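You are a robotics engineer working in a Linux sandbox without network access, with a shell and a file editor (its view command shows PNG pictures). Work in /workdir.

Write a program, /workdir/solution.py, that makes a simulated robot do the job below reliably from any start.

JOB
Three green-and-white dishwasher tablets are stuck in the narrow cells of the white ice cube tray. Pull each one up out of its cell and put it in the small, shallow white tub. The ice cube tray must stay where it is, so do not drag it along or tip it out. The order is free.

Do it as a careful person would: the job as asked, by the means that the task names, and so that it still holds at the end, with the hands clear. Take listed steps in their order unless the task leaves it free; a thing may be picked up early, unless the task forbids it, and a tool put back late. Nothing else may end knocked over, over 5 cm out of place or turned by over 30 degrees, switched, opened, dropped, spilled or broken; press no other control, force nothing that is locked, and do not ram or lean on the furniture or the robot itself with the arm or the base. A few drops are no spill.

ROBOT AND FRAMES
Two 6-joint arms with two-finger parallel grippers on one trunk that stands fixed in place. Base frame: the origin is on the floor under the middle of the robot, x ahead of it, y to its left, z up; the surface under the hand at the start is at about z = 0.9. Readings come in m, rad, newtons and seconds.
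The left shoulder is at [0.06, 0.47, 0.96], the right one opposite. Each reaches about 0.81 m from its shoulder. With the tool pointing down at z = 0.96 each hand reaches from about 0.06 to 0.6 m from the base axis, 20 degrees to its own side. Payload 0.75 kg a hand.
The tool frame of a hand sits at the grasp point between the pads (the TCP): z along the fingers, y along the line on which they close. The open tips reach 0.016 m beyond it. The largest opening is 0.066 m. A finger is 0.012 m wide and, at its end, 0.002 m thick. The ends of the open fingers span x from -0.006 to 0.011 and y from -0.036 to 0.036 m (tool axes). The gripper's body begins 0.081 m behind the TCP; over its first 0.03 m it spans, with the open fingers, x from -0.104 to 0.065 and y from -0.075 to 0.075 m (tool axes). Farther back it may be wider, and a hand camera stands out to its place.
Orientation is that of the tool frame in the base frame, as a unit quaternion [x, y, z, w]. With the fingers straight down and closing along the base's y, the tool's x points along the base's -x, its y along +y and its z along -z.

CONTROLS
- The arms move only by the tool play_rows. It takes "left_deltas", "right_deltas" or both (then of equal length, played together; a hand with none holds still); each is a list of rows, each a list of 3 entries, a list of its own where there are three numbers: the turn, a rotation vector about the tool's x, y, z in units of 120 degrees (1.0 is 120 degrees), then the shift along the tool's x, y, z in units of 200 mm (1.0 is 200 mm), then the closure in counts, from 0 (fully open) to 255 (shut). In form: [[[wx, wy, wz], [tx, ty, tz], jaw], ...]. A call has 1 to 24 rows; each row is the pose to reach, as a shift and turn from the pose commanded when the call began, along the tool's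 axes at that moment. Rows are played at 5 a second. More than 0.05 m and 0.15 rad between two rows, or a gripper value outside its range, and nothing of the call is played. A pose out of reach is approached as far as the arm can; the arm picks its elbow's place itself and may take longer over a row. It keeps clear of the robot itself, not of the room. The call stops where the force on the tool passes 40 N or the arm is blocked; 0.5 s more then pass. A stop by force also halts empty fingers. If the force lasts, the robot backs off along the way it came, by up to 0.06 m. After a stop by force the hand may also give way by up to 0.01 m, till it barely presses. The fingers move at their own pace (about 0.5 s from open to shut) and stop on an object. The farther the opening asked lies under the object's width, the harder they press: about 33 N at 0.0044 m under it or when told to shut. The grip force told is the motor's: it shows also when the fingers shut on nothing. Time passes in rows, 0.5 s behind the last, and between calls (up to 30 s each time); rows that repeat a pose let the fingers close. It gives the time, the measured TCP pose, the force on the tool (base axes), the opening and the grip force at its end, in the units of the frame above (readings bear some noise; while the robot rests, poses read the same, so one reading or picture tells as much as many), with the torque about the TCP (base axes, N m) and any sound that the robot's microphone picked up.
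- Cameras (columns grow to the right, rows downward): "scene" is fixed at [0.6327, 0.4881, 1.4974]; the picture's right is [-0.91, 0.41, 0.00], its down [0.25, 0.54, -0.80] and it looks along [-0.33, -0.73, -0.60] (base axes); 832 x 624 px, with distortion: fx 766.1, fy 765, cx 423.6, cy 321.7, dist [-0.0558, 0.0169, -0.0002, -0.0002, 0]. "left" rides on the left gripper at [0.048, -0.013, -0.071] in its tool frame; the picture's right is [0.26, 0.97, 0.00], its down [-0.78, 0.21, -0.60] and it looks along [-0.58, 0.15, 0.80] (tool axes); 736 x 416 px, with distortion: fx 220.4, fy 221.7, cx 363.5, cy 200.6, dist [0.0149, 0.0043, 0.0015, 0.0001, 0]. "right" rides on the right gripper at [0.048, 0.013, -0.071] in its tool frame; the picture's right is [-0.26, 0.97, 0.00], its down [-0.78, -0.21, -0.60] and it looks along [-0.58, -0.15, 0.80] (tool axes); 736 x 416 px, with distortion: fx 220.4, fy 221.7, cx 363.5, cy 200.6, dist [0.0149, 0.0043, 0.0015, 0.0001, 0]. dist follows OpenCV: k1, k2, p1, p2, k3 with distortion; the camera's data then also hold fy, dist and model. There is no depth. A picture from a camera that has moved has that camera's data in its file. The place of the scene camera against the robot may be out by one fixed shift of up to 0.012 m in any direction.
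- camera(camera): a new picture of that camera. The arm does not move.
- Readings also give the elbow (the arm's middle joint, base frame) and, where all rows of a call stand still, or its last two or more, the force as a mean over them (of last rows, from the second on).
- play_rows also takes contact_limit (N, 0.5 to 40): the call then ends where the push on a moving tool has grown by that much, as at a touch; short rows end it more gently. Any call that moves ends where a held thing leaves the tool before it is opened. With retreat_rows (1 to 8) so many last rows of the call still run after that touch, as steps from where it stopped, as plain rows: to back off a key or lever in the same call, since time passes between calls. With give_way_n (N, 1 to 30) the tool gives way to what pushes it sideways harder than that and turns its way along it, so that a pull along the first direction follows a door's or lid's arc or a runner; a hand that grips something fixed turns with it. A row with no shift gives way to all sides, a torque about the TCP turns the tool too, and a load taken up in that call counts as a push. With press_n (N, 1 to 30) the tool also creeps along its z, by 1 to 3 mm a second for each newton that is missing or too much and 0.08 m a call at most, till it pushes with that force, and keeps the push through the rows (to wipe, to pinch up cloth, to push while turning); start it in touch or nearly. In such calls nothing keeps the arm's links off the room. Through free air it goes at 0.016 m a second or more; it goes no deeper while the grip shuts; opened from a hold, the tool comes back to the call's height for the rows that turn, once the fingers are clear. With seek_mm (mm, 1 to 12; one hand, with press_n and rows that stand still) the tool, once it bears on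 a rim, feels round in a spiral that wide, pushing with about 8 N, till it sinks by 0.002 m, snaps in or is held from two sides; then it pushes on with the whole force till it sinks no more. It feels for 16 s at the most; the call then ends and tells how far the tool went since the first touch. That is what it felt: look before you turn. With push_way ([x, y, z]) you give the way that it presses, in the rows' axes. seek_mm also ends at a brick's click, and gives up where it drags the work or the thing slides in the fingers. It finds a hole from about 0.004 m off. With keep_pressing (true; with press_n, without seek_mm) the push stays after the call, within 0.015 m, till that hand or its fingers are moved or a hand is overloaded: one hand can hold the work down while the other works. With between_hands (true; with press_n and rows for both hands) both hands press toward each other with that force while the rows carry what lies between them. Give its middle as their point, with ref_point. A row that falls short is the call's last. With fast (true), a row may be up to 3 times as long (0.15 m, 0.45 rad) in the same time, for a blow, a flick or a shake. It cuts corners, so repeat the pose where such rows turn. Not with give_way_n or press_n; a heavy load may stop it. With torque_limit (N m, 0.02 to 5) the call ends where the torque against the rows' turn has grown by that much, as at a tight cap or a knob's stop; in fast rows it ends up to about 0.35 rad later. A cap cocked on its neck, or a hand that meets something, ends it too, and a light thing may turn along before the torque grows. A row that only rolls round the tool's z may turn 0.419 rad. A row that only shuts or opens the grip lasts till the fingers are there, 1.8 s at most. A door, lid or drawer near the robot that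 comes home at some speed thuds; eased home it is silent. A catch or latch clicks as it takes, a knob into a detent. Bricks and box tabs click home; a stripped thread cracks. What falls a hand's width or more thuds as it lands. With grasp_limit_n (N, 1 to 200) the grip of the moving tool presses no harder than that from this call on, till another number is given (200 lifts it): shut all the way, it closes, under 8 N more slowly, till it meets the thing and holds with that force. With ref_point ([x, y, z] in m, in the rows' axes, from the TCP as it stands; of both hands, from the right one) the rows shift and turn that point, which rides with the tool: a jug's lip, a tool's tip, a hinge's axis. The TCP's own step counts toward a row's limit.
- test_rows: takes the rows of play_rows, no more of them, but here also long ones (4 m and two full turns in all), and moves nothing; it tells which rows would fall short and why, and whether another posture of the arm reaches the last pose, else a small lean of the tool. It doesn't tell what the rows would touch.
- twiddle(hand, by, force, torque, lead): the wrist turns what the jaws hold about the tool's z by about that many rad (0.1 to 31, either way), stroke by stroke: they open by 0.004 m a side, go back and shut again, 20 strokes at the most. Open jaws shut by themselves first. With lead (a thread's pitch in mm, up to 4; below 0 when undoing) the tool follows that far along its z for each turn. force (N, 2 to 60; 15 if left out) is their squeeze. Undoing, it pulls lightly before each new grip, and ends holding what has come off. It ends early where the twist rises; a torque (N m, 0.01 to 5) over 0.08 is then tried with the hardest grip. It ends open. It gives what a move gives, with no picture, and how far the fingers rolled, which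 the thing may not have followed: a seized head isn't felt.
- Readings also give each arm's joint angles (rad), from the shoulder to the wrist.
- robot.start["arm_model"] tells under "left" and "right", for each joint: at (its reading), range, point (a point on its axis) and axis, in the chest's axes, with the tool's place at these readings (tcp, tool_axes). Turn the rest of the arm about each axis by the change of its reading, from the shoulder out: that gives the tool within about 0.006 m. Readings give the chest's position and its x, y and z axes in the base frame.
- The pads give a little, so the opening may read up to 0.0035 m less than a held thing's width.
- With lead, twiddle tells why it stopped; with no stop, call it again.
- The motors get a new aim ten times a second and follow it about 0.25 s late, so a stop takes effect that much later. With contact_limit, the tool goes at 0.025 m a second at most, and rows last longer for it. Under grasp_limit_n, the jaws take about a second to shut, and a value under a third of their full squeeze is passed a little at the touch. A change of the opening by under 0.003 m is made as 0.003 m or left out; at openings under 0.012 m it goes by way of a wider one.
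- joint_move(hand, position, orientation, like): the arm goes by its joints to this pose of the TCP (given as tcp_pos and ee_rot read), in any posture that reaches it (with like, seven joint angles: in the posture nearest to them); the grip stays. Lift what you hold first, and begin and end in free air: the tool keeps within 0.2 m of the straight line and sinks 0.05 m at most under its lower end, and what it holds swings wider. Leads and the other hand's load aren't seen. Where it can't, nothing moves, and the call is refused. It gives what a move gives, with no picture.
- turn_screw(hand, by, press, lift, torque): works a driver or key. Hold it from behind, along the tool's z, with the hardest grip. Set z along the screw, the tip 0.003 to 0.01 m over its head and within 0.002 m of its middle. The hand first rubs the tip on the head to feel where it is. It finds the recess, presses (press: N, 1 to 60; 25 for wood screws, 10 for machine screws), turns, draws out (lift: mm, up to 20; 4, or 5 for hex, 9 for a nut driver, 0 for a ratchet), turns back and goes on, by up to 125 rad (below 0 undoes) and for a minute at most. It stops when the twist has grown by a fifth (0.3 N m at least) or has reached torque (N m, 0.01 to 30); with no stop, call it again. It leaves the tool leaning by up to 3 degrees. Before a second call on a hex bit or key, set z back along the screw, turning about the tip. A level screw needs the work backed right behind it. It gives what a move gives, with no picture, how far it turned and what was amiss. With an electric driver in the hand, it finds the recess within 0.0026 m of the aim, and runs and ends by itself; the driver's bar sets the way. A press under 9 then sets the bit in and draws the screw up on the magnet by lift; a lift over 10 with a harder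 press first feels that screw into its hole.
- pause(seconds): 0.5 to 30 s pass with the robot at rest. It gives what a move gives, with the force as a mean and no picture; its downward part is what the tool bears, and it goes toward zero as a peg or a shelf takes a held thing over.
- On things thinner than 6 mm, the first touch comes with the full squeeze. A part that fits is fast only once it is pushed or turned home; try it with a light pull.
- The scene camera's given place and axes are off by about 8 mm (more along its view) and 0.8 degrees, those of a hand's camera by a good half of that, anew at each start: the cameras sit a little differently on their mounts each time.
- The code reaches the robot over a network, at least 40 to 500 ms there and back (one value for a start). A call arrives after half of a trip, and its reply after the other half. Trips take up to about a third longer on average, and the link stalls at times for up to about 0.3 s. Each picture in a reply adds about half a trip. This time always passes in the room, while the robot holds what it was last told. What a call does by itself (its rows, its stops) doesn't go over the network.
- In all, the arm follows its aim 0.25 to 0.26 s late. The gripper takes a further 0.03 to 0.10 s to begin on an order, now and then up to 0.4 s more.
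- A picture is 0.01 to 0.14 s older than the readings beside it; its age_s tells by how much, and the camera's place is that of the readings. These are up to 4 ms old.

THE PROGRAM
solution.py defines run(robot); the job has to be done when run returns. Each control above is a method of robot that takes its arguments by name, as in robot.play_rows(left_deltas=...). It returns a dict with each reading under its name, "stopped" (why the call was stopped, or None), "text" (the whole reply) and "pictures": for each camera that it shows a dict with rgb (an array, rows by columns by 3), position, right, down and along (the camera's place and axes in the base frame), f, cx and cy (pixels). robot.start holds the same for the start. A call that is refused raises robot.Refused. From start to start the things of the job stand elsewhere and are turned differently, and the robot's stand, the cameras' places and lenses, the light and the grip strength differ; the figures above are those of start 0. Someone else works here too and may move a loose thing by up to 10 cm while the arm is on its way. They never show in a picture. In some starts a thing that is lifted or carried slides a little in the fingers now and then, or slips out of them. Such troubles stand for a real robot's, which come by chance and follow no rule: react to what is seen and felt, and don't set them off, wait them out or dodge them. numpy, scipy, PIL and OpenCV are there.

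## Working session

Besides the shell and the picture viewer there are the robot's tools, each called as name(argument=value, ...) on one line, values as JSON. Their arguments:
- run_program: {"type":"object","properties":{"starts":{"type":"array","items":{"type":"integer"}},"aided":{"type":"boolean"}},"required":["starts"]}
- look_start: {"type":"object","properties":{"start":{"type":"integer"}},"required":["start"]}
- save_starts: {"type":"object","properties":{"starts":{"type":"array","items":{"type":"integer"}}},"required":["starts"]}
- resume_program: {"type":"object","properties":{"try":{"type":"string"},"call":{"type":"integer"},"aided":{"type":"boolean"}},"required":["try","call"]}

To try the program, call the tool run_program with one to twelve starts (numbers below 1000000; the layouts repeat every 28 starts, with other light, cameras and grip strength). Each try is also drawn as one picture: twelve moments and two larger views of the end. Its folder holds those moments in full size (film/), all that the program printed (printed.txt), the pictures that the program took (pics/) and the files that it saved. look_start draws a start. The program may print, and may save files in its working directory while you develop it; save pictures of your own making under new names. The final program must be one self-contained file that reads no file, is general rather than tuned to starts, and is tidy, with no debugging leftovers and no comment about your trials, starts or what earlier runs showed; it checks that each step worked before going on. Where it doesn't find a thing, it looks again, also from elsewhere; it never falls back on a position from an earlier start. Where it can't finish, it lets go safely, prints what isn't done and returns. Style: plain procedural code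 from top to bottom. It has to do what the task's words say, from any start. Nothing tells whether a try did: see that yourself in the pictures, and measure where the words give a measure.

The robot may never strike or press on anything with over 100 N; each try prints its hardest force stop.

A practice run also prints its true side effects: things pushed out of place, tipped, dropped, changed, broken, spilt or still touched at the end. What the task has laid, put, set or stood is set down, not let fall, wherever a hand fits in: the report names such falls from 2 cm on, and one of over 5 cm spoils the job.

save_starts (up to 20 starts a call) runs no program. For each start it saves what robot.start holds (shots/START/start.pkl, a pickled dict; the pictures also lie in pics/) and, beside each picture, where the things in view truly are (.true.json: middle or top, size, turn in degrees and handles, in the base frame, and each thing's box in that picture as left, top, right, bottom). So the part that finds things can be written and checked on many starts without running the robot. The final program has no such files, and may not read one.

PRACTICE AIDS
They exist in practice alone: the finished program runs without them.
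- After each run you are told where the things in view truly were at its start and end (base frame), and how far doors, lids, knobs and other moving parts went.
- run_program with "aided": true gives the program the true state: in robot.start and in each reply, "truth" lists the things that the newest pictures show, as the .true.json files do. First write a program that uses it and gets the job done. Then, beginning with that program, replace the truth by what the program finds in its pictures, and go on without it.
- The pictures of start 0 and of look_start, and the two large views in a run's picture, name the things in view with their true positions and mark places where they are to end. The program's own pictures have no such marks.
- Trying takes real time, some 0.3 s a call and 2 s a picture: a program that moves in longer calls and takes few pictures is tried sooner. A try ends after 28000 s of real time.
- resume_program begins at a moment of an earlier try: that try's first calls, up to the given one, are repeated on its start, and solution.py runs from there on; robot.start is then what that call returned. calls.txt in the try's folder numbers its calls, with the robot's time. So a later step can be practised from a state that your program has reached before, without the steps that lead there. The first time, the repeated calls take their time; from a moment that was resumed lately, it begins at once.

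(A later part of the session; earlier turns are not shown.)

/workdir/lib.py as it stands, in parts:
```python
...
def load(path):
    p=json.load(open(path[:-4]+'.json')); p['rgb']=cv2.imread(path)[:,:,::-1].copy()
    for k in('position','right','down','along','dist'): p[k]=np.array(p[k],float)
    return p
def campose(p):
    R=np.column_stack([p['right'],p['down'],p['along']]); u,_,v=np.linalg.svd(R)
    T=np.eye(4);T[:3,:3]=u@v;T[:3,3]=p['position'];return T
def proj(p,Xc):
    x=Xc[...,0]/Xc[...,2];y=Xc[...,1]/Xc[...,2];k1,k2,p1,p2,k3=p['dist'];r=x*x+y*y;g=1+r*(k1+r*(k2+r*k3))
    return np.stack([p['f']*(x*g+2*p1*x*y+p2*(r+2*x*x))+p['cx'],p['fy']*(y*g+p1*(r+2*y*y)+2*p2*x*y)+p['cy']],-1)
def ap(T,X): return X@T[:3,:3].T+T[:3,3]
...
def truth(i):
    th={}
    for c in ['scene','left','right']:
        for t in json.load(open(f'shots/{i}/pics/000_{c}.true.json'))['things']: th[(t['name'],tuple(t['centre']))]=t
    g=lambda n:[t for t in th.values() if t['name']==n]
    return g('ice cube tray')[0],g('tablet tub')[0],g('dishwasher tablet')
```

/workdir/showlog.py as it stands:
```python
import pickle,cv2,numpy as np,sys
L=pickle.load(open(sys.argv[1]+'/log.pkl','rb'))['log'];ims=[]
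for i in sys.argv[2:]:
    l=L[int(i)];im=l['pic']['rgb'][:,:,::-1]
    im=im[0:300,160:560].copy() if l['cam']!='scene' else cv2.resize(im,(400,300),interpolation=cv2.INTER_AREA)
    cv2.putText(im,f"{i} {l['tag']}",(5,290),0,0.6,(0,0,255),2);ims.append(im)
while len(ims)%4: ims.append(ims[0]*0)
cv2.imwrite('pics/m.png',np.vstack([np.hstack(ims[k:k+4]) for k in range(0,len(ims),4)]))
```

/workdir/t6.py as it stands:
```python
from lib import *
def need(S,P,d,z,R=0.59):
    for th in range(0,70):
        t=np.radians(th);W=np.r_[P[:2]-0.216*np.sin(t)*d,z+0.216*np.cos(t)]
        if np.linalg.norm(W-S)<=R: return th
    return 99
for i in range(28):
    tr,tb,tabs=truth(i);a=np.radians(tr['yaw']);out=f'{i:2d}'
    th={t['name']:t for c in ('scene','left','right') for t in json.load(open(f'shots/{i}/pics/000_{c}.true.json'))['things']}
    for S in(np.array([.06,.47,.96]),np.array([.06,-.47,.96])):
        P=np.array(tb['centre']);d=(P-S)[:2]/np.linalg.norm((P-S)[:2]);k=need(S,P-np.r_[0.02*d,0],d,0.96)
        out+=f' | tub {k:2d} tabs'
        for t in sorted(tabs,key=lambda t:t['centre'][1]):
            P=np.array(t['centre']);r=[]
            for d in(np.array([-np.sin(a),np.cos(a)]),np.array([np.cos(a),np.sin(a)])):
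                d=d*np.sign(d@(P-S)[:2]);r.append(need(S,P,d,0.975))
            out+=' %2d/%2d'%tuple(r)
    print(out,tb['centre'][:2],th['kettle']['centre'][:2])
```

```bash
cd /workdir && python3 t6.py; cat summ.txt | head -40; python3 showlog.py runs/005_start11 0 1 2 3 4 5 12 13 14 15 16 17 18 19 20 21
```

```text
 0 | tub 17 tabs 49/58 30/42 16/27 | tub 37 tabs  0/ 0  0/ 0  0/ 0 [0.542, 0.056] [0.631, 0.294]
 1 | tub 59 tabs 99/49 99/30 48/12 | tub 16 tabs  0/ 0  0/ 0  3/ 4 [0.581, -0.115] [0.63, 0.294]
 2 | tub 36 tabs 26/99 19/99 15/99 | tub 26 tabs  0/ 0  0/ 0 99/12 [0.563, -0.029] [0.631, 0.294]
 3 | tub 40 tabs 33/61 22/47 14/38 | tub 15 tabs  0/ 0  0/ 0 99/ 4 [0.541, -0.072] [0.63, 0.294]
 4 | tub 55 tabs 44/28 15/12  0/ 0 | tub 20 tabs  0/ 0 11/ 7 49/24 [0.586, -0.096] [0.63, 0.244]
 5 | tub 27 tabs 99/30 99/13  0/ 0 | tub 36 tabs  0/ 0  0/ 0  7/ 7 [0.567, 0.024] [0.631, 0.294]
 6 | tub 28 tabs 99/34 45/17  0/ 0 | tub 26 tabs  0/ 0  0/ 0  0/ 0 [0.543, -0.006] [0.631, 0.244]
 7 | tub 52 tabs 99/26 99/ 9  0/ 0 | tub 16 tabs  0/ 0  0/ 0  9/11 [0.569, -0.098] [0.631, 0.294]
 8 | tub 28 tabs 99/31 36/14  0/ 0 | tub 39 tabs  0/ 0  0/ 0  0/ 0 [0.577, 0.03] [0.631, 0.244]
 9 | tub 21 tabs 99/48 51/30 18/14 | tub 33 tabs  0/ 0  0/ 0 21/16 [0.543, 0.035] [0.631, 0.294]
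10 | tub 25 tabs 99/32 42/15  0/ 0 | tub 48 tabs  0/ 0  5/ 6 22/22 [0.588, 0.066] [0.63, 0.294]
11 | tub 34 tabs 99/26 99/ 9  0/ 0 | tub 29 tabs  0/ 0  0/ 0  9/11 [0.565, -0.015] [0.631, 0.294]
12 | tub 33 tabs 99/30 25/13  0/ 0 | tub 39 tabs  0/ 0  0/ 0  0/ 0 [0.589, 0.018] [0.631, 0.294]
13 | tub 27 tabs 27/50 17/38  9/28 | tub 32 tabs  0/ 0  0/ 0 99/ 7 [0.556, 0.013] [0.63, 0.294]
14 | tub 43 tabs 31/99 38/99 47/99 | tub 29 tabs  0/ 0  0/ 0  0/ 0 [0.59, -0.039] [0.631, 0.244]
15 | tub 41 tabs 36/26 10/ 9  0/ 0 | tub 13 tabs  0/ 0 20/12 68/29 [0.539, -0.079] [0.631, 0.244]
16 | tub 21 tabs 55/49 30/33 13/17 | tub 35 tabs  0/ 0  0/ 0 24/ 9 [0.548, 0.039] [0.63, 0.294]
17 | tub 27 tabs 99/54 39/36 18/20 | tub 43 tabs  0/ 0  0/ 0 32/17 [0.583, 0.047] [0.631, 0.344]
18 | tub 24 tabs 53/23 10/ 6  0/ 0 | tub 28 tabs  0/ 0  4/ 3 33/21 [0.537, 0.011] [0.631, 0.244]
19 | tub 39 tabs 17/ 7  0/ 0  0/ 0 | tub 30 tabs  0/ 0  1/ 1 41/18 [0.581, -0.024] [0.63, 0.294]
20 | tub 37 tabs 99/36 67/19  2/ 1 | tub 28 tabs  0/ 0  4/ 5 20/22 [0.572, -0.024] [0.631, 0.344]
21 | tub 24 tabs 99/46 52/28 16/11 | tub 34 tabs  0/ 0  0/ 0 13/ 9 [0.552, 0.028] [0.63, 0.294]
22 | tub 32 tabs 45/48 26/32 11/17 | tub 24 tabs  0/ 0  0/ 0 50/15 [0.549, -0.022] [0.631, 0.244]
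23 | tub 35 tabs  0/ 0  1/ 2 15/18 | tub 43 tabs  3/ 4 14/21 30/36 [0.603, 0.023] [0.63, 0.294]
24 | tub 40 tabs 52/60 32/43 18/29 | tub 23 tabs  0/ 0  0/ 0 30/ 9 [0.563, -0.048] [0.631, 0.294]
25 | tub 39 tabs 24/47 15/36  8/27 | tub 30 tabs  0/ 0  0/ 0 99/14 [0.582, -0.023] [0.63, 0.294]
26 | tub 10 tabs 30/20  3/ 3  0/ 0 | tub 53 tabs  0/ 0  8/ 4 58/22 [0.552, 0.118] [0.631, 0.344]
27 | tub 33 tabs 25/14  0/ 0  0/ 0 | tub 16 tabs  0/ 0  6/ 3 52/20 [0.526, -0.047] [0.631, 0.294]
== 0 [0.2871, 0.0452, 1.1196] [0.2824, -0.2143, 1.1223] [0.6327 0.4881 1.4974] 766.1 220.4
   tab [0.367, -0.041, 0.922] [0.036, 0.026, 0.015] -103.0 90 [0.904, 0.94] in tray [-0.0756 -0.0176] 15.0
   tablet tub [0.542, 0.056, 0.917] [0.125, 0.1, 0.035] -7.0 [0.9, 0.935]
   tab [0.334, -0.103, 0.922] [0.036, 0.026, 0.015] -103.0 90 [0.904, 0.94] in tray [-0.0054 -0.0176] 15.0
   tab [0.3, -0.165, 0.922] [0.036, 0.026, 0.015] -68.0 90 [0.904, 0.94] in tray [ 0.0653 -0.0185] 50.0
   ice cube tray [0.347, -0.116, 0.916] [0.27, 0.105, 0.032] -118.0 [0.9, 0.932]
   others [('egg cup', [0.37, 0.25, 0.931], [0.05, 0.05, 0.062]), ('kettle lid', [0.628, 0.284, 1.078], [0.098, 0.098, 0.044]), ('kettle', [0.631, 0.294, 1.039], [0.226, 0.2, 0.247]), ('saucepan lid', [0.685, -0.335, 1.021], [0.18, 0.18, 0.058])]
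== 1 [0.3004, 0.4704, 1.1584] [0.2734, -0.2262, 1.1462] [0.7096 0.6614 1.684 ] 802.6 220.4
   tab [0.424, -0.157, 0.922] [0.036, 0.026, 0.015] 82.0 90 [0.904, 0.94] in tray [-0.0754 -0.0186] -26.0
   tablet tub [0.581, -0.115, 0.917] [0.125, 0.1, 0.035] 42.0 [0.9, 0.935]
   tab [0.402, -0.091, 0.922] [0.036, 0.026, 0.015] 82.0 90 [0.904, 0.94] in tray [-0.0059 -0.0181] -26.0
   tab [0.38, -0.023, 0.922] [0.036, 0.026, 0.015] 79.0 90 [0.904, 0.94] in tray [ 0.0656 -0.0182] -29.0
   ice cube tray [0.383, -0.091, 0.916] [0.27, 0.105, 0.032] 108.0 [0.9, 0.932]
   others [('egg cup', [0.37, 0.25, 0.931], [0.05, 0.05, 0.062]), ('kettle lid', [0.628, 0.284, 1.078], [0.098, 0.098, 0.044]), ('kettle', [0.63, 0.294, 1.039], [0.226, 0.2, 0.247]), ('saucepan lid', [0.685, -0.335, 1.021], [0.18, 0.18, 0.058])]
== 2 [0.2837, 0.0621, 1.1195] [0.2612, -0.1261, 1.1217] [ 0.2231 -0.6059  1.556 ] 802.6 220.4
   tab [0.325, -0.108, 0.922] [0.036, 0.026, 0.015] 8.0 90 [0.904, 0.94] in tray [-0.0753 -0.0185] -38.0
   tablet tub [0.563, -0.029, 0.917] [0.125, 0.1, 0.035] -86.0 [0.9, 0.935]
   tab [0.374, -0.057, 0.922] [0.036, 0.026, 0.015] -14.0 90 [0.904, 0.94] in tray [-0.0046 -0.0183] -60.0
   tab [0.422, -0.007, 0.922] [0.036, 0.026, 0.015] 8.0 90 [0.904, 0.94] in tray [ 0.0647 -0.0181] -38.0
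   ice cube tray [0.364, -0.041, 0.916] [0.27, 0.105, 0.032] 46.0 [0.9, 0.932]
   others [('egg cup', [0.37, 0.25, 0.931], [0.05, 0.05, 0.062]), ('kettle lid', [0.628, 0.284, 1.078], [0.098, 0.098, 0.044]), ('kettle', [0.631, 0.294, 1.039], [0.226, 0.2, 0.247])]
== 3 [0.2801, 0.0766, 1.1209] [0.3071, -0.1757, 1.1218] [0.3446 0.5473 1.5246] 802.6 220.4
   tab [0.308, -0.134, 0.922] [0.036, 0.026, 0.015] 22.0 90 [0.904, 0.94] in tray [-0.0753 -0.0189] -32.0
   tablet tub [0.541, -0.072, 0.917] [0.125, 0.1, 0.035] -174.0 [0.9, 0.935]
   tab [0.35, -0.075, 0.922] [0.036, 0.026, 0.015] 29.0 90 [0.904, 0.94] in tray [-0.0029 -0.0182] -25.0
   tab [0.39, -0.021, 0.922] [0.036, 0.026, 0.015] 21.0 90 [0.904, 0.94] in tray [ 0.0643 -0.0188] -33.0
   ice cube tray [0.337, -0.062, 0.916] [0.27, 0.105, 0.032] 54.0 [0.9, 0.932]
   others [('egg cup', [0.37, 0.25, 0.931], [0.05, 0.05, 0.062]), ('kettle lid', [0.628, 0.284, 1.078], [0.098, 0.098, 0.044]), ('kettle', [0.63, 0.294, 1.039], [0.226, 0.2, 0.247]), ('saucepan lid', [0.685, -0.335, 1.021], [0.18, 0.18, 0.058])]
== 4 [0.2665, 0.1156, 1.1518] [0.3124, -0.1669, 1.1214] [0.5691 0.5655 1.5527] 802.6 220.4
   tab [0.388, 0.062, 0.922] [0.036, 0.026, 0.015] -121.0 90 [0.904, 0.94] in tray [-0.076  -0.0173] -27.0
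   tablet tub [0.586, -0.096, 0.917] [0.125, 0.1, 0.035] -156.0 [0.9, 0.935]
   tab [0.383, -0.008, 0.922] [0.036, 0.026, 0.015] -121.0 90 [0.904, 0.94] in tray [-0.0058 -0.0174] -27.0
   tab [0.377, -0.079, 0.922] [0.036, 0.026, 0.015] -124.0 90 [0.904, 0.94] in tray [ 0.0654 -0.0185] -30.0
   ice cube tray [0.4, -0.015, 0.916] [0.27, 0.105, 0.032] -94.0 [0.9, 0.932]
   others [('egg cup', [0.37, 0.2, 0.931], [0.05, 0.05, 0.062]), ('kettle lid', [0.628, 0.234, 1.078], [0.098, 0.098, 0.044]), ('kettle', [0.63, 0.244, 1.039], [0.226, 0.2, 0.247]), ('saucepan lid', [0.685, -0.385, 1.021], [0.18, 0.18, 0.058]), ('kettle base', [0.628, 0.234, 0.911], [0.195, 0.195, 0.023])]
== 5 [0.2791, 0.0808, 1.1205] [0.2625, -0.1242, 1.1216] [0.3178 0.5186 1.5879] 781.6 220.4
   tab [0.37, -0.112, 0.922] [0.036, 0.026, 0.015] 58.0 90 [0.904, 0.94] in tray [-0.0751 -0.0176] -50.0
   tablet tub [0.567, 0.024, 0.917] [0.125, 0.1, 0.035] -32.0 [0.9, 0.935]
   tab [0.349, -0.046, 0.922] [0.036, 0.026, 0.015] 58.0 90 [0.904, 0.94] in tray [-0.0059 -0.0181] -50.0
   tab [0.328, 0.022, 0.922] [0.036, 0.026, 0.015] 59.0 90 [0.904, 0.94] in tray [ 0.0653 -0.0191] -49.0
```

View /workdir/start0/pics/000_scene.png

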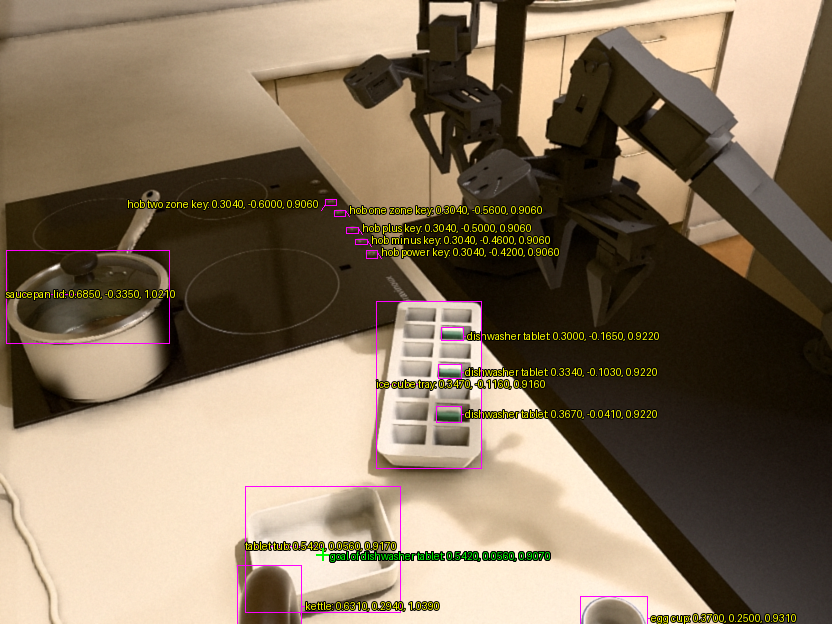

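View /workdir/pics/m.png

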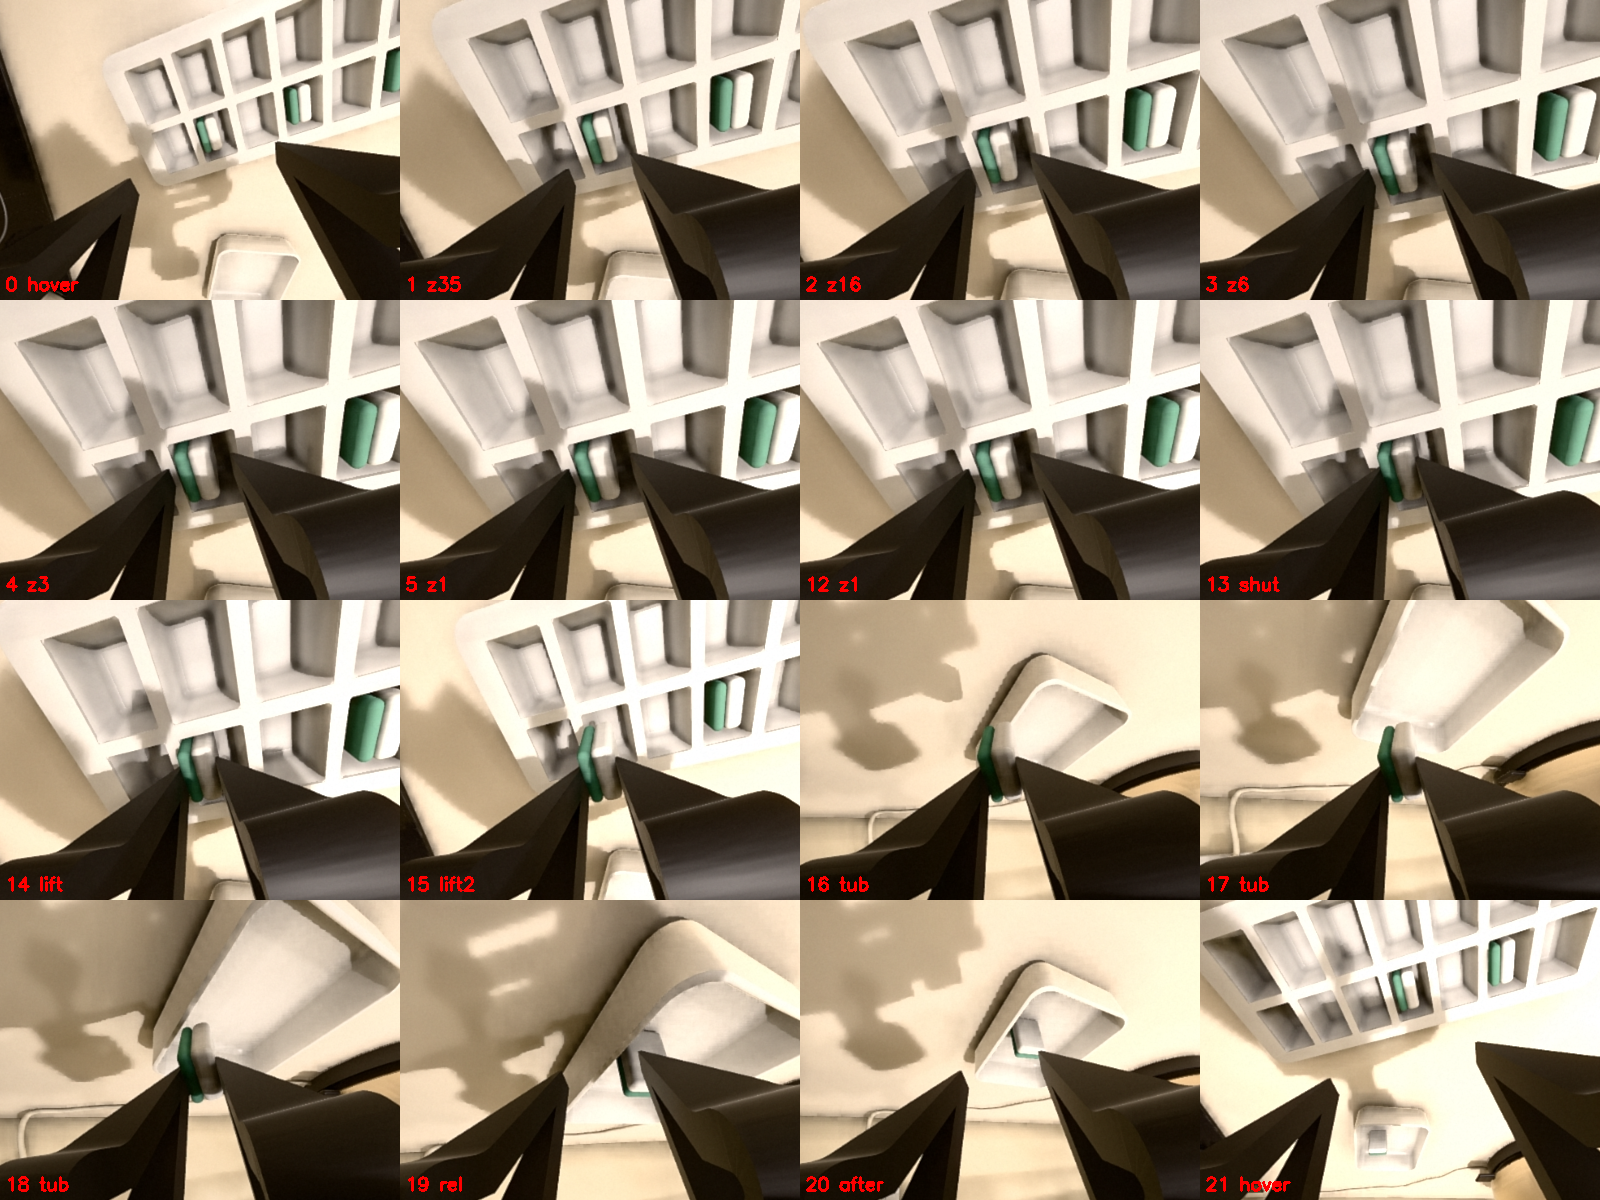

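```bash
cd /workdir && cat > t11.py <<'EOF'
from lib import *
ims=[]
def green(rgb):
    r,g,b=cv2.GaussianBlur(rgb.astype(np.float32),(0,0),0.7).transpose(2,0,1)
    return (g-r)/(g+r+30),(g-b)/(g+b+30)
for i in range(28):
    p=load(f'shots/{i}/pics/000_scene.png');a,b=green(p['rgb']);m=((a>0.1)&(b>0)).astype(np.uint8)
    n,l,st,c=cv2.connectedComponentsWithStats(m)
    w=p['rgb'][p['rgb'].min(2)>150].mean(0)
    print(i,w.round(),[(int(s[4]),round(float(np.median(a[l==k+1])),2),round(float(np.median(b[l==k+1])),2)) for k,s in enumerate(st[1:]) if s[4]>5])
    im=p['rgb'][:,:,::-1].copy();im[cv2.dilate(m,np.ones((3,3)))>0]=(255,0,255);ims.append(cv2.resize(im,(277,208),interpolation=cv2.INTER_AREA))
cv2.imwrite('pics/m.png',np.vstack([np.hstack(ims[k:k+7]) for k in range(0,28,7)]))
EOF
python3 t11.py
```

```text
0 [242. 220. 193.] [(100, 0.14, 0.13), (106, 0.14, 0.13), (159, 0.16, 0.17)]
1 [249. 226. 200.] []
2 [253. 216. 166.] [(30, 0.11, 0.2), (73, 0.12, 0.22), (149, 0.16, 0.28)]
3 [228. 215. 192.] [(24, 0.11, 0.06), (41, 0.11, 0.06), (64, 0.13, 0.07)]
4 [217. 199. 174.] [(161, 0.17, 0.12), (170, 0.16, 0.11), (213, 0.19, 0.14)]
5 [244. 231. 203.] [(14, 0.11, 0.08), (28, 0.11, 0.07), (46, 0.12, 0.11)]
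6 [231. 215. 197.] [(114, 0.14, 0.07), (108, 0.14, 0.07), (117, 0.14, 0.06)]
7 [211. 194. 170.] [(127, 0.16, 0.09), (127, 0.19, 0.14), (130, 0.17, 0.11)]
8 [232. 213. 191.] [(79, 0.12, 0.07), (97, 0.13, 0.08), (114, 0.13, 0.08)]
9 [222. 209. 186.] []
10 [248. 229. 198.] [(35, 0.11, 0.12)]
11 [248. 230. 195.] [(31, 0.11, 0.11), (57, 0.13, 0.14)]
12 [229. 220. 197.] [(45, 0.12, 0.26), (145, 0.18, 0.11), (146, 0.17, 0.1), (154, 0.17, 0.1)]
13 [208. 196. 167.] [(150, 0.2, 0.16), (181, 0.19, 0.16), (187, 0.18, 0.15)]
14 [248. 226. 196.] []
15 [204. 192. 170.] [(14, 0.11, 0.09)]
16 [241. 228. 200.] [(46, 0.12, 0.08), (55, 0.13, 0.08), (77, 0.13, 0.08)]
17 [236. 225. 198.] [(148, 0.14, 0.1), (162, 0.15, 0.1), (199, 0.16, 0.1)]
18 [248. 216. 184.] []
19 [227. 208. 185.] [(71, 0.17, 0.07), (68, 0.15, 0.07), (79, 0.16, 0.07)]
20 [229. 211. 184.] [(173, 0.2, 0.15), (170, 0.17, 0.12), (202, 0.17, 0.12)]
21 [247. 214. 182.] [(93, 0.12, 0.13), (79, 0.11, 0.12), (131, 0.12, 0.14)]
22 [217. 198. 171.] [(9, 0.1, 0.09), (31, 0.11, 0.09), (62, 0.12, 0.13)]
23 [237. 212. 176.] [(19, 0.11, 0.13), (7, 0.11, 0.15)]
24 [231. 211. 190.] [(20, 0.11, 0.07), (29, 0.11, 0.07), (47, 0.11, 0.07)]
25 [247. 224. 197.] [(109, 0.13, 0.15), (110, 0.13, 0.12), (134, 0.14, 0.14)]
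26 [239. 218. 186.] [(56, 0.14, 0.35), (166, 0.2, 0.3), (181, 0.18, 0.18), (231, 0.22, 0.26)]
27 [223. 207. 179.] [(157, 0.16, 0.1), (172, 0.18, 0.12), (199, 0.18, 0.11)]
```

View /workdir/pics/m.png

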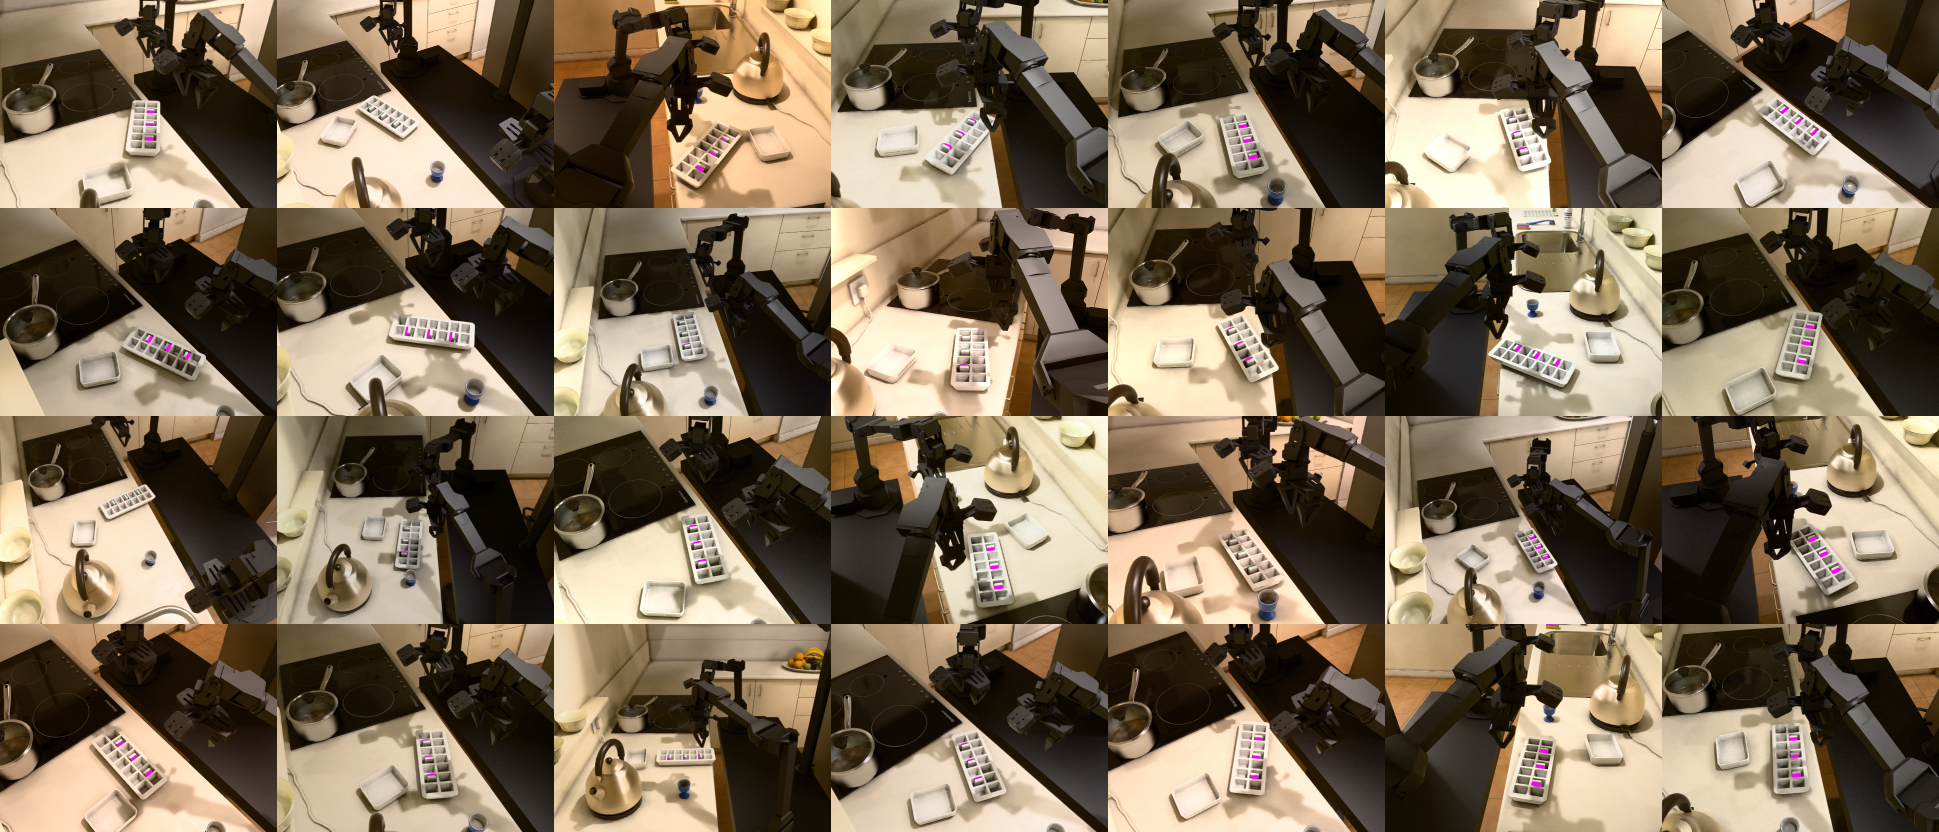

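```bash
cd /workdir && cat > t11.py <<'EOF'
from lib import *
ims=[]
def green(rgb):
    im=cv2.GaussianBlur(rgb.astype(np.float32),(0,0),0.7);r,g,b=im.transpose(2,0,1)
    w=(r>120)&(r<245);k=np.median(g[w]/r[w])
    return (g-k*r)/(g+k*r+40)*(g>b),k
for i in range(28):
    p=load(f'shots/{i}/pics/000_scene.png');a,k=green(p['rgb']);m=((a>0.06)).astype(np.uint8)
    n,l,st,c=cv2.connectedComponentsWithStats(m)
    print(i,round(k,2),[(int(s[4]),round(float(np.max(a[l==k+1])),2)) for k,s in enumerate(st[1:]) if s[4]>12])
    tr,tb,_=truth(i);u=proj(p,ap(np.linalg.inv(campose(p)),(np.array(tr['centre'])*.6+np.array(tb['centre'])*.4)[None]))[0]
    im=cv2.getRectSubPix(p['rgb'][:,:,::-1].copy(),(320,240),tuple(u));aa=cv2.getRectSubPix(a.astype(np.float32),(320,240),tuple(u))
    if i in(1,3,9,10,14,15,18,23,22,24):
        ims+= [im,cv2.applyColorMap(np.clip(aa/0.2*255,0,255).astype(np.uint8),cv2.COLORMAP_JET)]
cv2.imwrite('pics/m.png',np.vstack([np.hstack(ims[k:k+4]) for k in range(0,20,4)]))
EOF
python3 t11.py
```

```text
0 0.88 [(211, 0.21), (227, 0.21), (251, 0.24)]
1 0.85 [(13, 0.07), (124, 0.16), (166, 0.16), (185, 0.16), (15, 0.06), (219, 0.07)]
2 0.73 [(2780, 0.09), (63, 0.18), (221, 0.07), (13147, 0.14), (1058, 0.09), (15, 0.06), (2514, 0.07), (81, 0.12), (204, 0.13), (1084, 0.13), (30, 0.06), (197, 0.07), (311, 0.09), (134, 0.09), (14800, 0.1), (134, 0.09), (325, 0.1), (19, 0.08), (428, 0.1), (438, 0.07), (9156, 0.27), (170, 0.08), (996, 0.07), (60, 0.06), (173, 0.08)]
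3 0.93 [(108, 0.14), (133, 0.15), (147, 0.18)]
4 0.91 [(227, 0.24), (239, 0.24), (277, 0.28)]
5 0.88 [(13, 0.06), (16, 0.06), (13, 0.06), (135, 0.16), (184, 0.17), (13, 0.06), (17, 0.06), (23, 0.06), (24, 0.06), (14, 0.06), (24, 0.06), (19, 0.06), (16, 0.06), (13, 0.06), (140, 0.18), (39, 0.06), (15, 0.06), (42, 0.06), (20, 0.06), (42, 0.06), (29, 0.06), (18, 0.06), (14, 0.06), (19, 0.06), (28, 0.06), (15, 0.06), (17, 0.06), (17, 0.06), (13, 0.06), (13, 0.06), (20, 0.06), (21, 0.06), (17, 0.06), (62, 0.06), (17, 0.06), (15, 0.06), (17, 0.06), (28, 0.06), (22, 0.06), (14, 0.06), (15, 0.06), (13, 0.06), (18, 0.06), (18, 0.06), (14, 0.06), (31, 0.06), (28, 0.06), (20, 0.06), (25, 0.06), (16, 0.06), (21, 0.06), (13, 0.06), (13, 0.06), (20, 0.06), (15, 0.06), (25, 0.06), (15, 0.06), (25, 0.06), (15, 0.06), (23, 0.06), (27, 0.06), (13, 0.06), (34, 0.06), (13, 0.06), (18, 0.06), (15, 0.06), (22, 0.06), (14, 0.06), (37, 0.06), (17, 0.06), (16, 0.06), (21, 0.06), (16, 0.06), (15, 0.06), (24, 0.06), (14, 0.06), (28, 0.06), (24, 0.06), (17, 0.06), (15, 0.06), (20, 0.06), (13, 0.06)]
6 0.92 [(177, 0.21), (173, 0.2), (184, 0.2)]
7 0.91 [(187, 0.26), (176, 0.27), (178, 0.29)]
8 0.91 [(163, 0.2), (173, 0.2), (180, 0.24)]
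9 0.93 [(59, 0.12), (69, 0.13), (77, 0.14)]
10 0.83 [(3843, 0.09), (5498, 0.09), (198, 0.08), (128, 0.08), (23, 0.07), (4100, 0.08), (39515, 0.17), (1175, 0.08), (10423, 0.08), (43, 0.07), (672, 0.08), (160, 0.18), (1822, 0.09), (708, 0.09), (13229, 0.08)]
11 0.85 [(230, 0.17), (287, 0.07), (65, 0.06), (14, 0.06), (9393, 0.07), (370, 0.07), (155, 0.07), (280, 0.07), (164, 0.18), (2107, 0.08), (1566, 0.07), (27, 0.06), (74, 0.07), (212, 0.2), (196, 0.07)]
12 0.95 [(257, 0.18), (200, 0.26), (200, 0.23), (210, 0.26)]
13 0.93 [(215, 0.3), (247, 0.3), (253, 0.3)]
14 0.85 [(80, 0.15), (85, 0.15), (93, 0.15), (1030, 0.08), (19, 0.07), (170, 0.08), (263, 0.08), (145, 0.07), (498, 0.08), (124, 0.07), (20, 0.07), (41, 0.07), (607, 0.07), (30, 0.07)]
15 0.93 [(52, 0.12), (68, 0.13), (58, 0.14)]
16 0.91 [(120, 0.17), (140, 0.18), (160, 0.18)]
17 0.94 [(224, 0.19), (234, 0.21), (263, 0.26)]
18 0.82 [(114, 0.09), (18, 0.07), (121, 0.16), (245, 0.16), (538, 0.07), (388, 0.07), (17, 0.07), (188, 0.17), (31, 0.06), (14, 0.06), (105, 0.07), (3704, 0.08), (114, 0.07), (575, 0.07), (43, 0.07), (422, 0.06), (13, 0.06), (1763, 0.1), (3204, 0.07), (442, 0.09)]
19 0.9 [(125, 0.26), (125, 0.23), (136, 0.24)]
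20 0.91 [(222, 0.33), (236, 0.28), (261, 0.32)]
21 0.82 [(36, 0.08), (239, 0.21), (19, 0.08), (250, 0.2), (235, 0.23), (19, 0.07), (52, 0.07), (823, 0.07), (16, 0.06), (343, 0.07), (25, 0.07)]
22 0.9 [(101, 0.15), (123, 0.15), (138, 0.18)]
23 0.87 [(74, 0.08), (76, 0.17), (77, 0.16), (79, 0.16)]
24 0.89 [(110, 0.15), (129, 0.16), (152, 0.16)]
25 0.85 [(20, 0.07), (254, 0.24), (16, 0.06), (20, 0.06), (345, 0.22), (27, 0.06), (36, 0.07), (18, 0.07), (20, 0.06), (18, 0.07), (14, 0.07), (304, 0.23), (26, 0.06), (31, 0.06), (36, 0.06), (28, 0.06), (21, 0.07), (28, 0.07), (27, 0.07)]
26 0.87 [(181, 0.22), (236, 0.27), (286, 0.29), (315, 0.31)]
27 0.92 [(226, 0.24), (238, 0.27), (266, 0.27)]
```

View /workdir/pics/m.png

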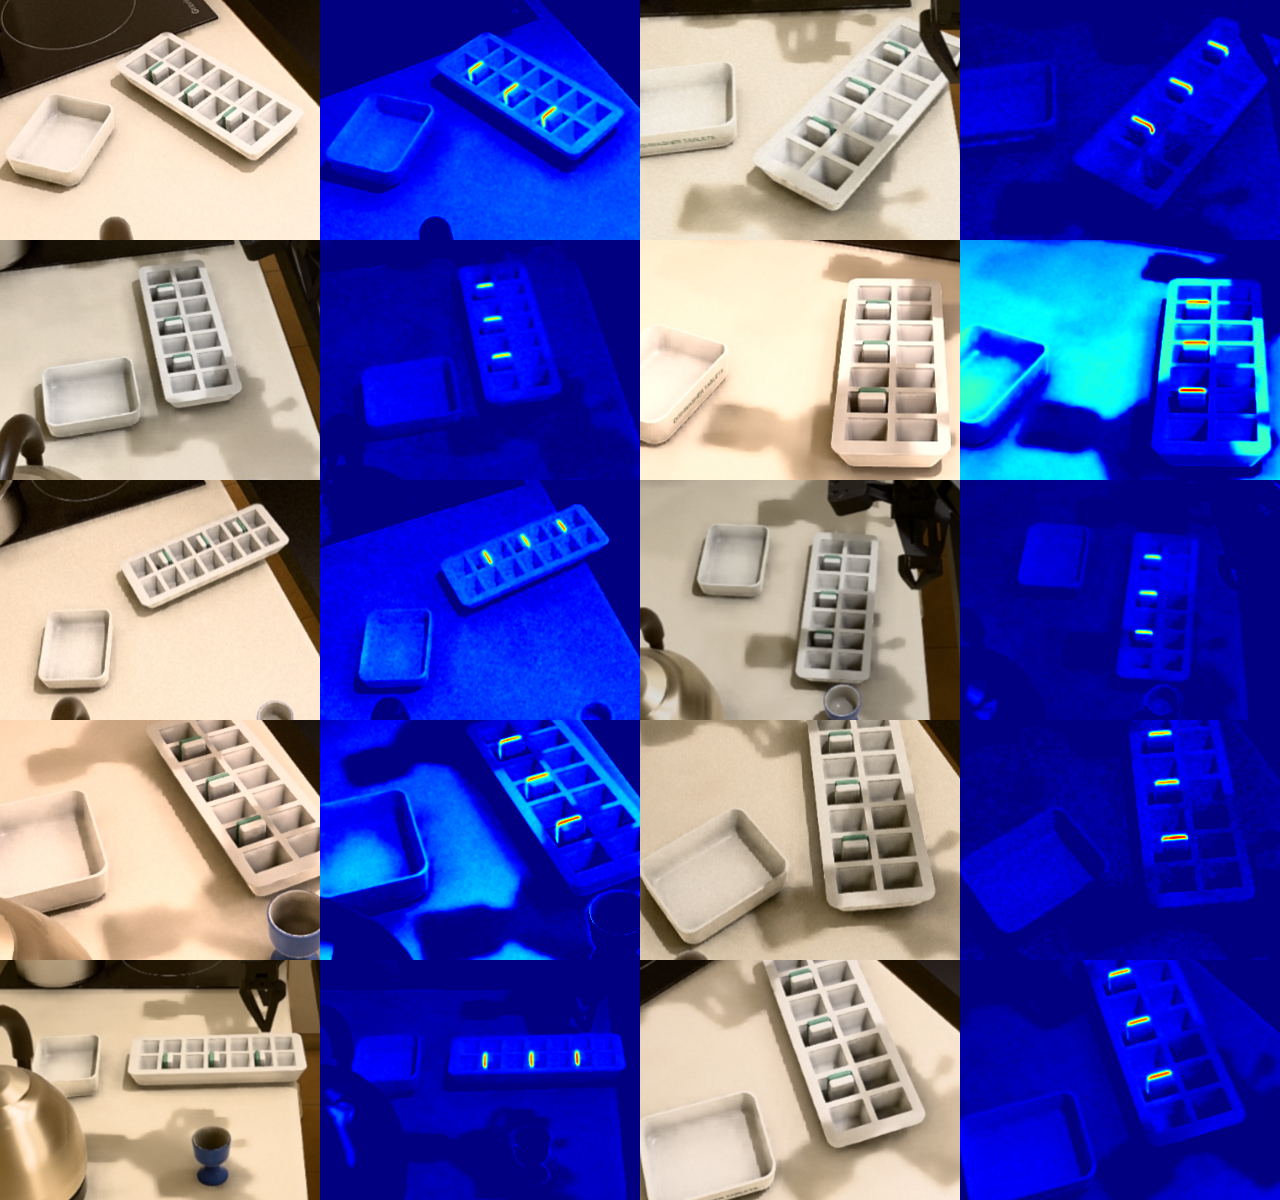

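```bash
cd /workdir && cat > t12.py <<'EOF'
from lib import *
L=pickle.load(open('runs/005_start11/log.pkl','rb'))['log']
print([(i,l['tag']) for i,l in enumerate(L)])
ims=[]
for i,(x,y) in [(2,(360,150)),(2,(510,110)),(4,(530,130)),(17,(360,160)),(20,(385,135)),(21,(340,245))]:
    im=cv2.getRectSubPix(L[i]['pic']['rgb'][:,:,::-1].copy(),(110,110),(x,y));ims.append(cv2.resize(im,None,fx=4,fy=4,interpolation=cv2.INTER_CUBIC))
cv2.imwrite('pics/m.png',np.vstack([np.hstack(ims[:3]),np.hstack(ims[3:])]))
for i in range(28):
  o=''
  for c in('left','right'):
    p=load(f'shots/{i}/pics/000_{c}.png');r,g,b=cv2.GaussianBlur(p['rgb'].astype(np.float32),(0,0),0.7).transpose(2,0,1)
    w=(r>100)&(r<240);a=(g-r)/(g+r+40)*(g>b)
    o+=' | k %.2f %.2f max %.2f n %d'%(*np.percentile(g[w]/r[w],[50,95]),a.max(),cv2.connectedComponents((a>0.04).astype(np.uint8))[0]-1)
  print(i,o)
EOF
python3 t12.py
```

```text
[(0, 'hover'), (1, 'z35'), (2, 'z16'), (3, 'z6'), (4, 'z3'), (5, 'z1'), (6, 'touch'), (7, 'touch'), (8, 'touch'), (9, 'touch'), (10, 'up'), (11, 'z3'), (12, 'z1'), (13, 'shut'), (14, 'lift'), (15, 'lift2'), (16, 'tub'), (17, 'tub'), (18, 'tub'), (19, 'rel'), (20, 'after'), (21, 'hover'), (22, 'z35'), (23, 'z16'), (24, 'z6'), (25, 'z3'), (26, 'z1'), (27, 'shut'), (28, 'lift'), (29, 'lift2'), (30, 'tub'), (31, 'tub'), (32, 'tub'), (33, 'rel'), (34, 'after'), (35, 'hover'), (36, 'z35'), (37, 'z16'), (38, 'z6'), (39, 'z3'), (40, 'z1'), (41, 'shut'), (42, 'lift'), (43, 'lift2'), (44, 'tub'), (45, 'tub'), (46, 'tub'), (47, 'rel'), (48, 'after'), (49, 'end')]
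0  | k 0.85 0.93 max 0.20 n 3 | k 0.92 0.96 max 0.14 n 3
1  | k 0.85 0.94 max 0.02 n 0 | k 0.90 0.96 max 0.18 n 2
2  | k 0.87 0.94 max 0.19 n 3 | k 0.87 0.92 max 0.22 n 1
3  | k 0.94 1.00 max 0.17 n 3 | k 0.91 0.97 max 0.24 n 3
4  | k 0.92 0.96 max 0.23 n 3 | k 0.92 0.97 max 0.18 n 3
5  | k 0.84 0.93 max 0.12 n 3 | k 0.94 1.03 max 0.22 n 3
6  | k 0.90 0.96 max 0.17 n 3 | k 0.88 0.94 max 0.11 n 3
7  | k 0.91 0.94 max 0.26 n 3 | k 0.91 0.96 max 0.29 n 3
8  | k 0.91 0.98 max 0.14 n 2 | k 0.91 0.96 max 0.23 n 2
9  | k 0.92 0.96 max 0.16 n 2 | k 0.92 0.96 max 0.18 n 2
10  | k 0.84 0.91 max 0.09 n 2 | k 0.91 0.96 max 0.24 n 2
11  | k 0.91 0.96 max 0.14 n 3 | k 0.87 0.94 max 0.27 n 3
12  | k 0.88 0.95 max 0.13 n 1 | k 0.93 0.99 max 0.24 n 2
13  | k 0.89 0.94 max 0.28 n 2 | k 0.89 0.95 max 0.13 n 3
14  | k 0.85 0.91 max 0.00 n 0 | k 0.85 0.91 max 0.26 n 3
15  | k 0.93 0.97 max 0.22 n 2 | k 0.90 0.95 max 0.17 n 5
16  | k 0.84 0.91 max 0.15 n 2 | k 0.91 0.97 max 0.32 n 3
17  | k 0.92 0.96 max 0.11 n 1 | k 0.91 0.95 max 0.13 n 2
18  | k 0.95 0.99 max 0.20 n 1 | k 0.92 0.97 max 0.23 n 3
19  | k 0.90 0.95 max 0.26 n 3 | k 0.88 0.93 max 0.25 n 4
20  | k 0.91 0.96 max 0.11 n 2 | k 0.92 0.96 max 0.14 n 2
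21  | k 0.86 0.90 max 0.16 n 2 | k 0.87 0.91 max 0.12 n 3
22  | k 0.88 0.94 max 0.17 n 2 | k 0.97 1.02 max 0.32 n 5
23  | k 0.90 0.96 max 0.20 n 2 | k 0.92 0.99 max 0.18 n 1
24  | k 0.94 0.98 max 0.16 n 2 | k 0.88 0.93 max 0.18 n 3
25  | k 0.91 0.97 max 0.20 n 2 | k 0.91 0.96 max 0.12 n 2
26  | k 0.83 0.91 max 0.15 n 3 | k 0.91 0.95 max 0.29 n 2
27  | k 0.89 0.94 max 0.21 n 3 | k 0.90 0.96 max 0.25 n 3
```

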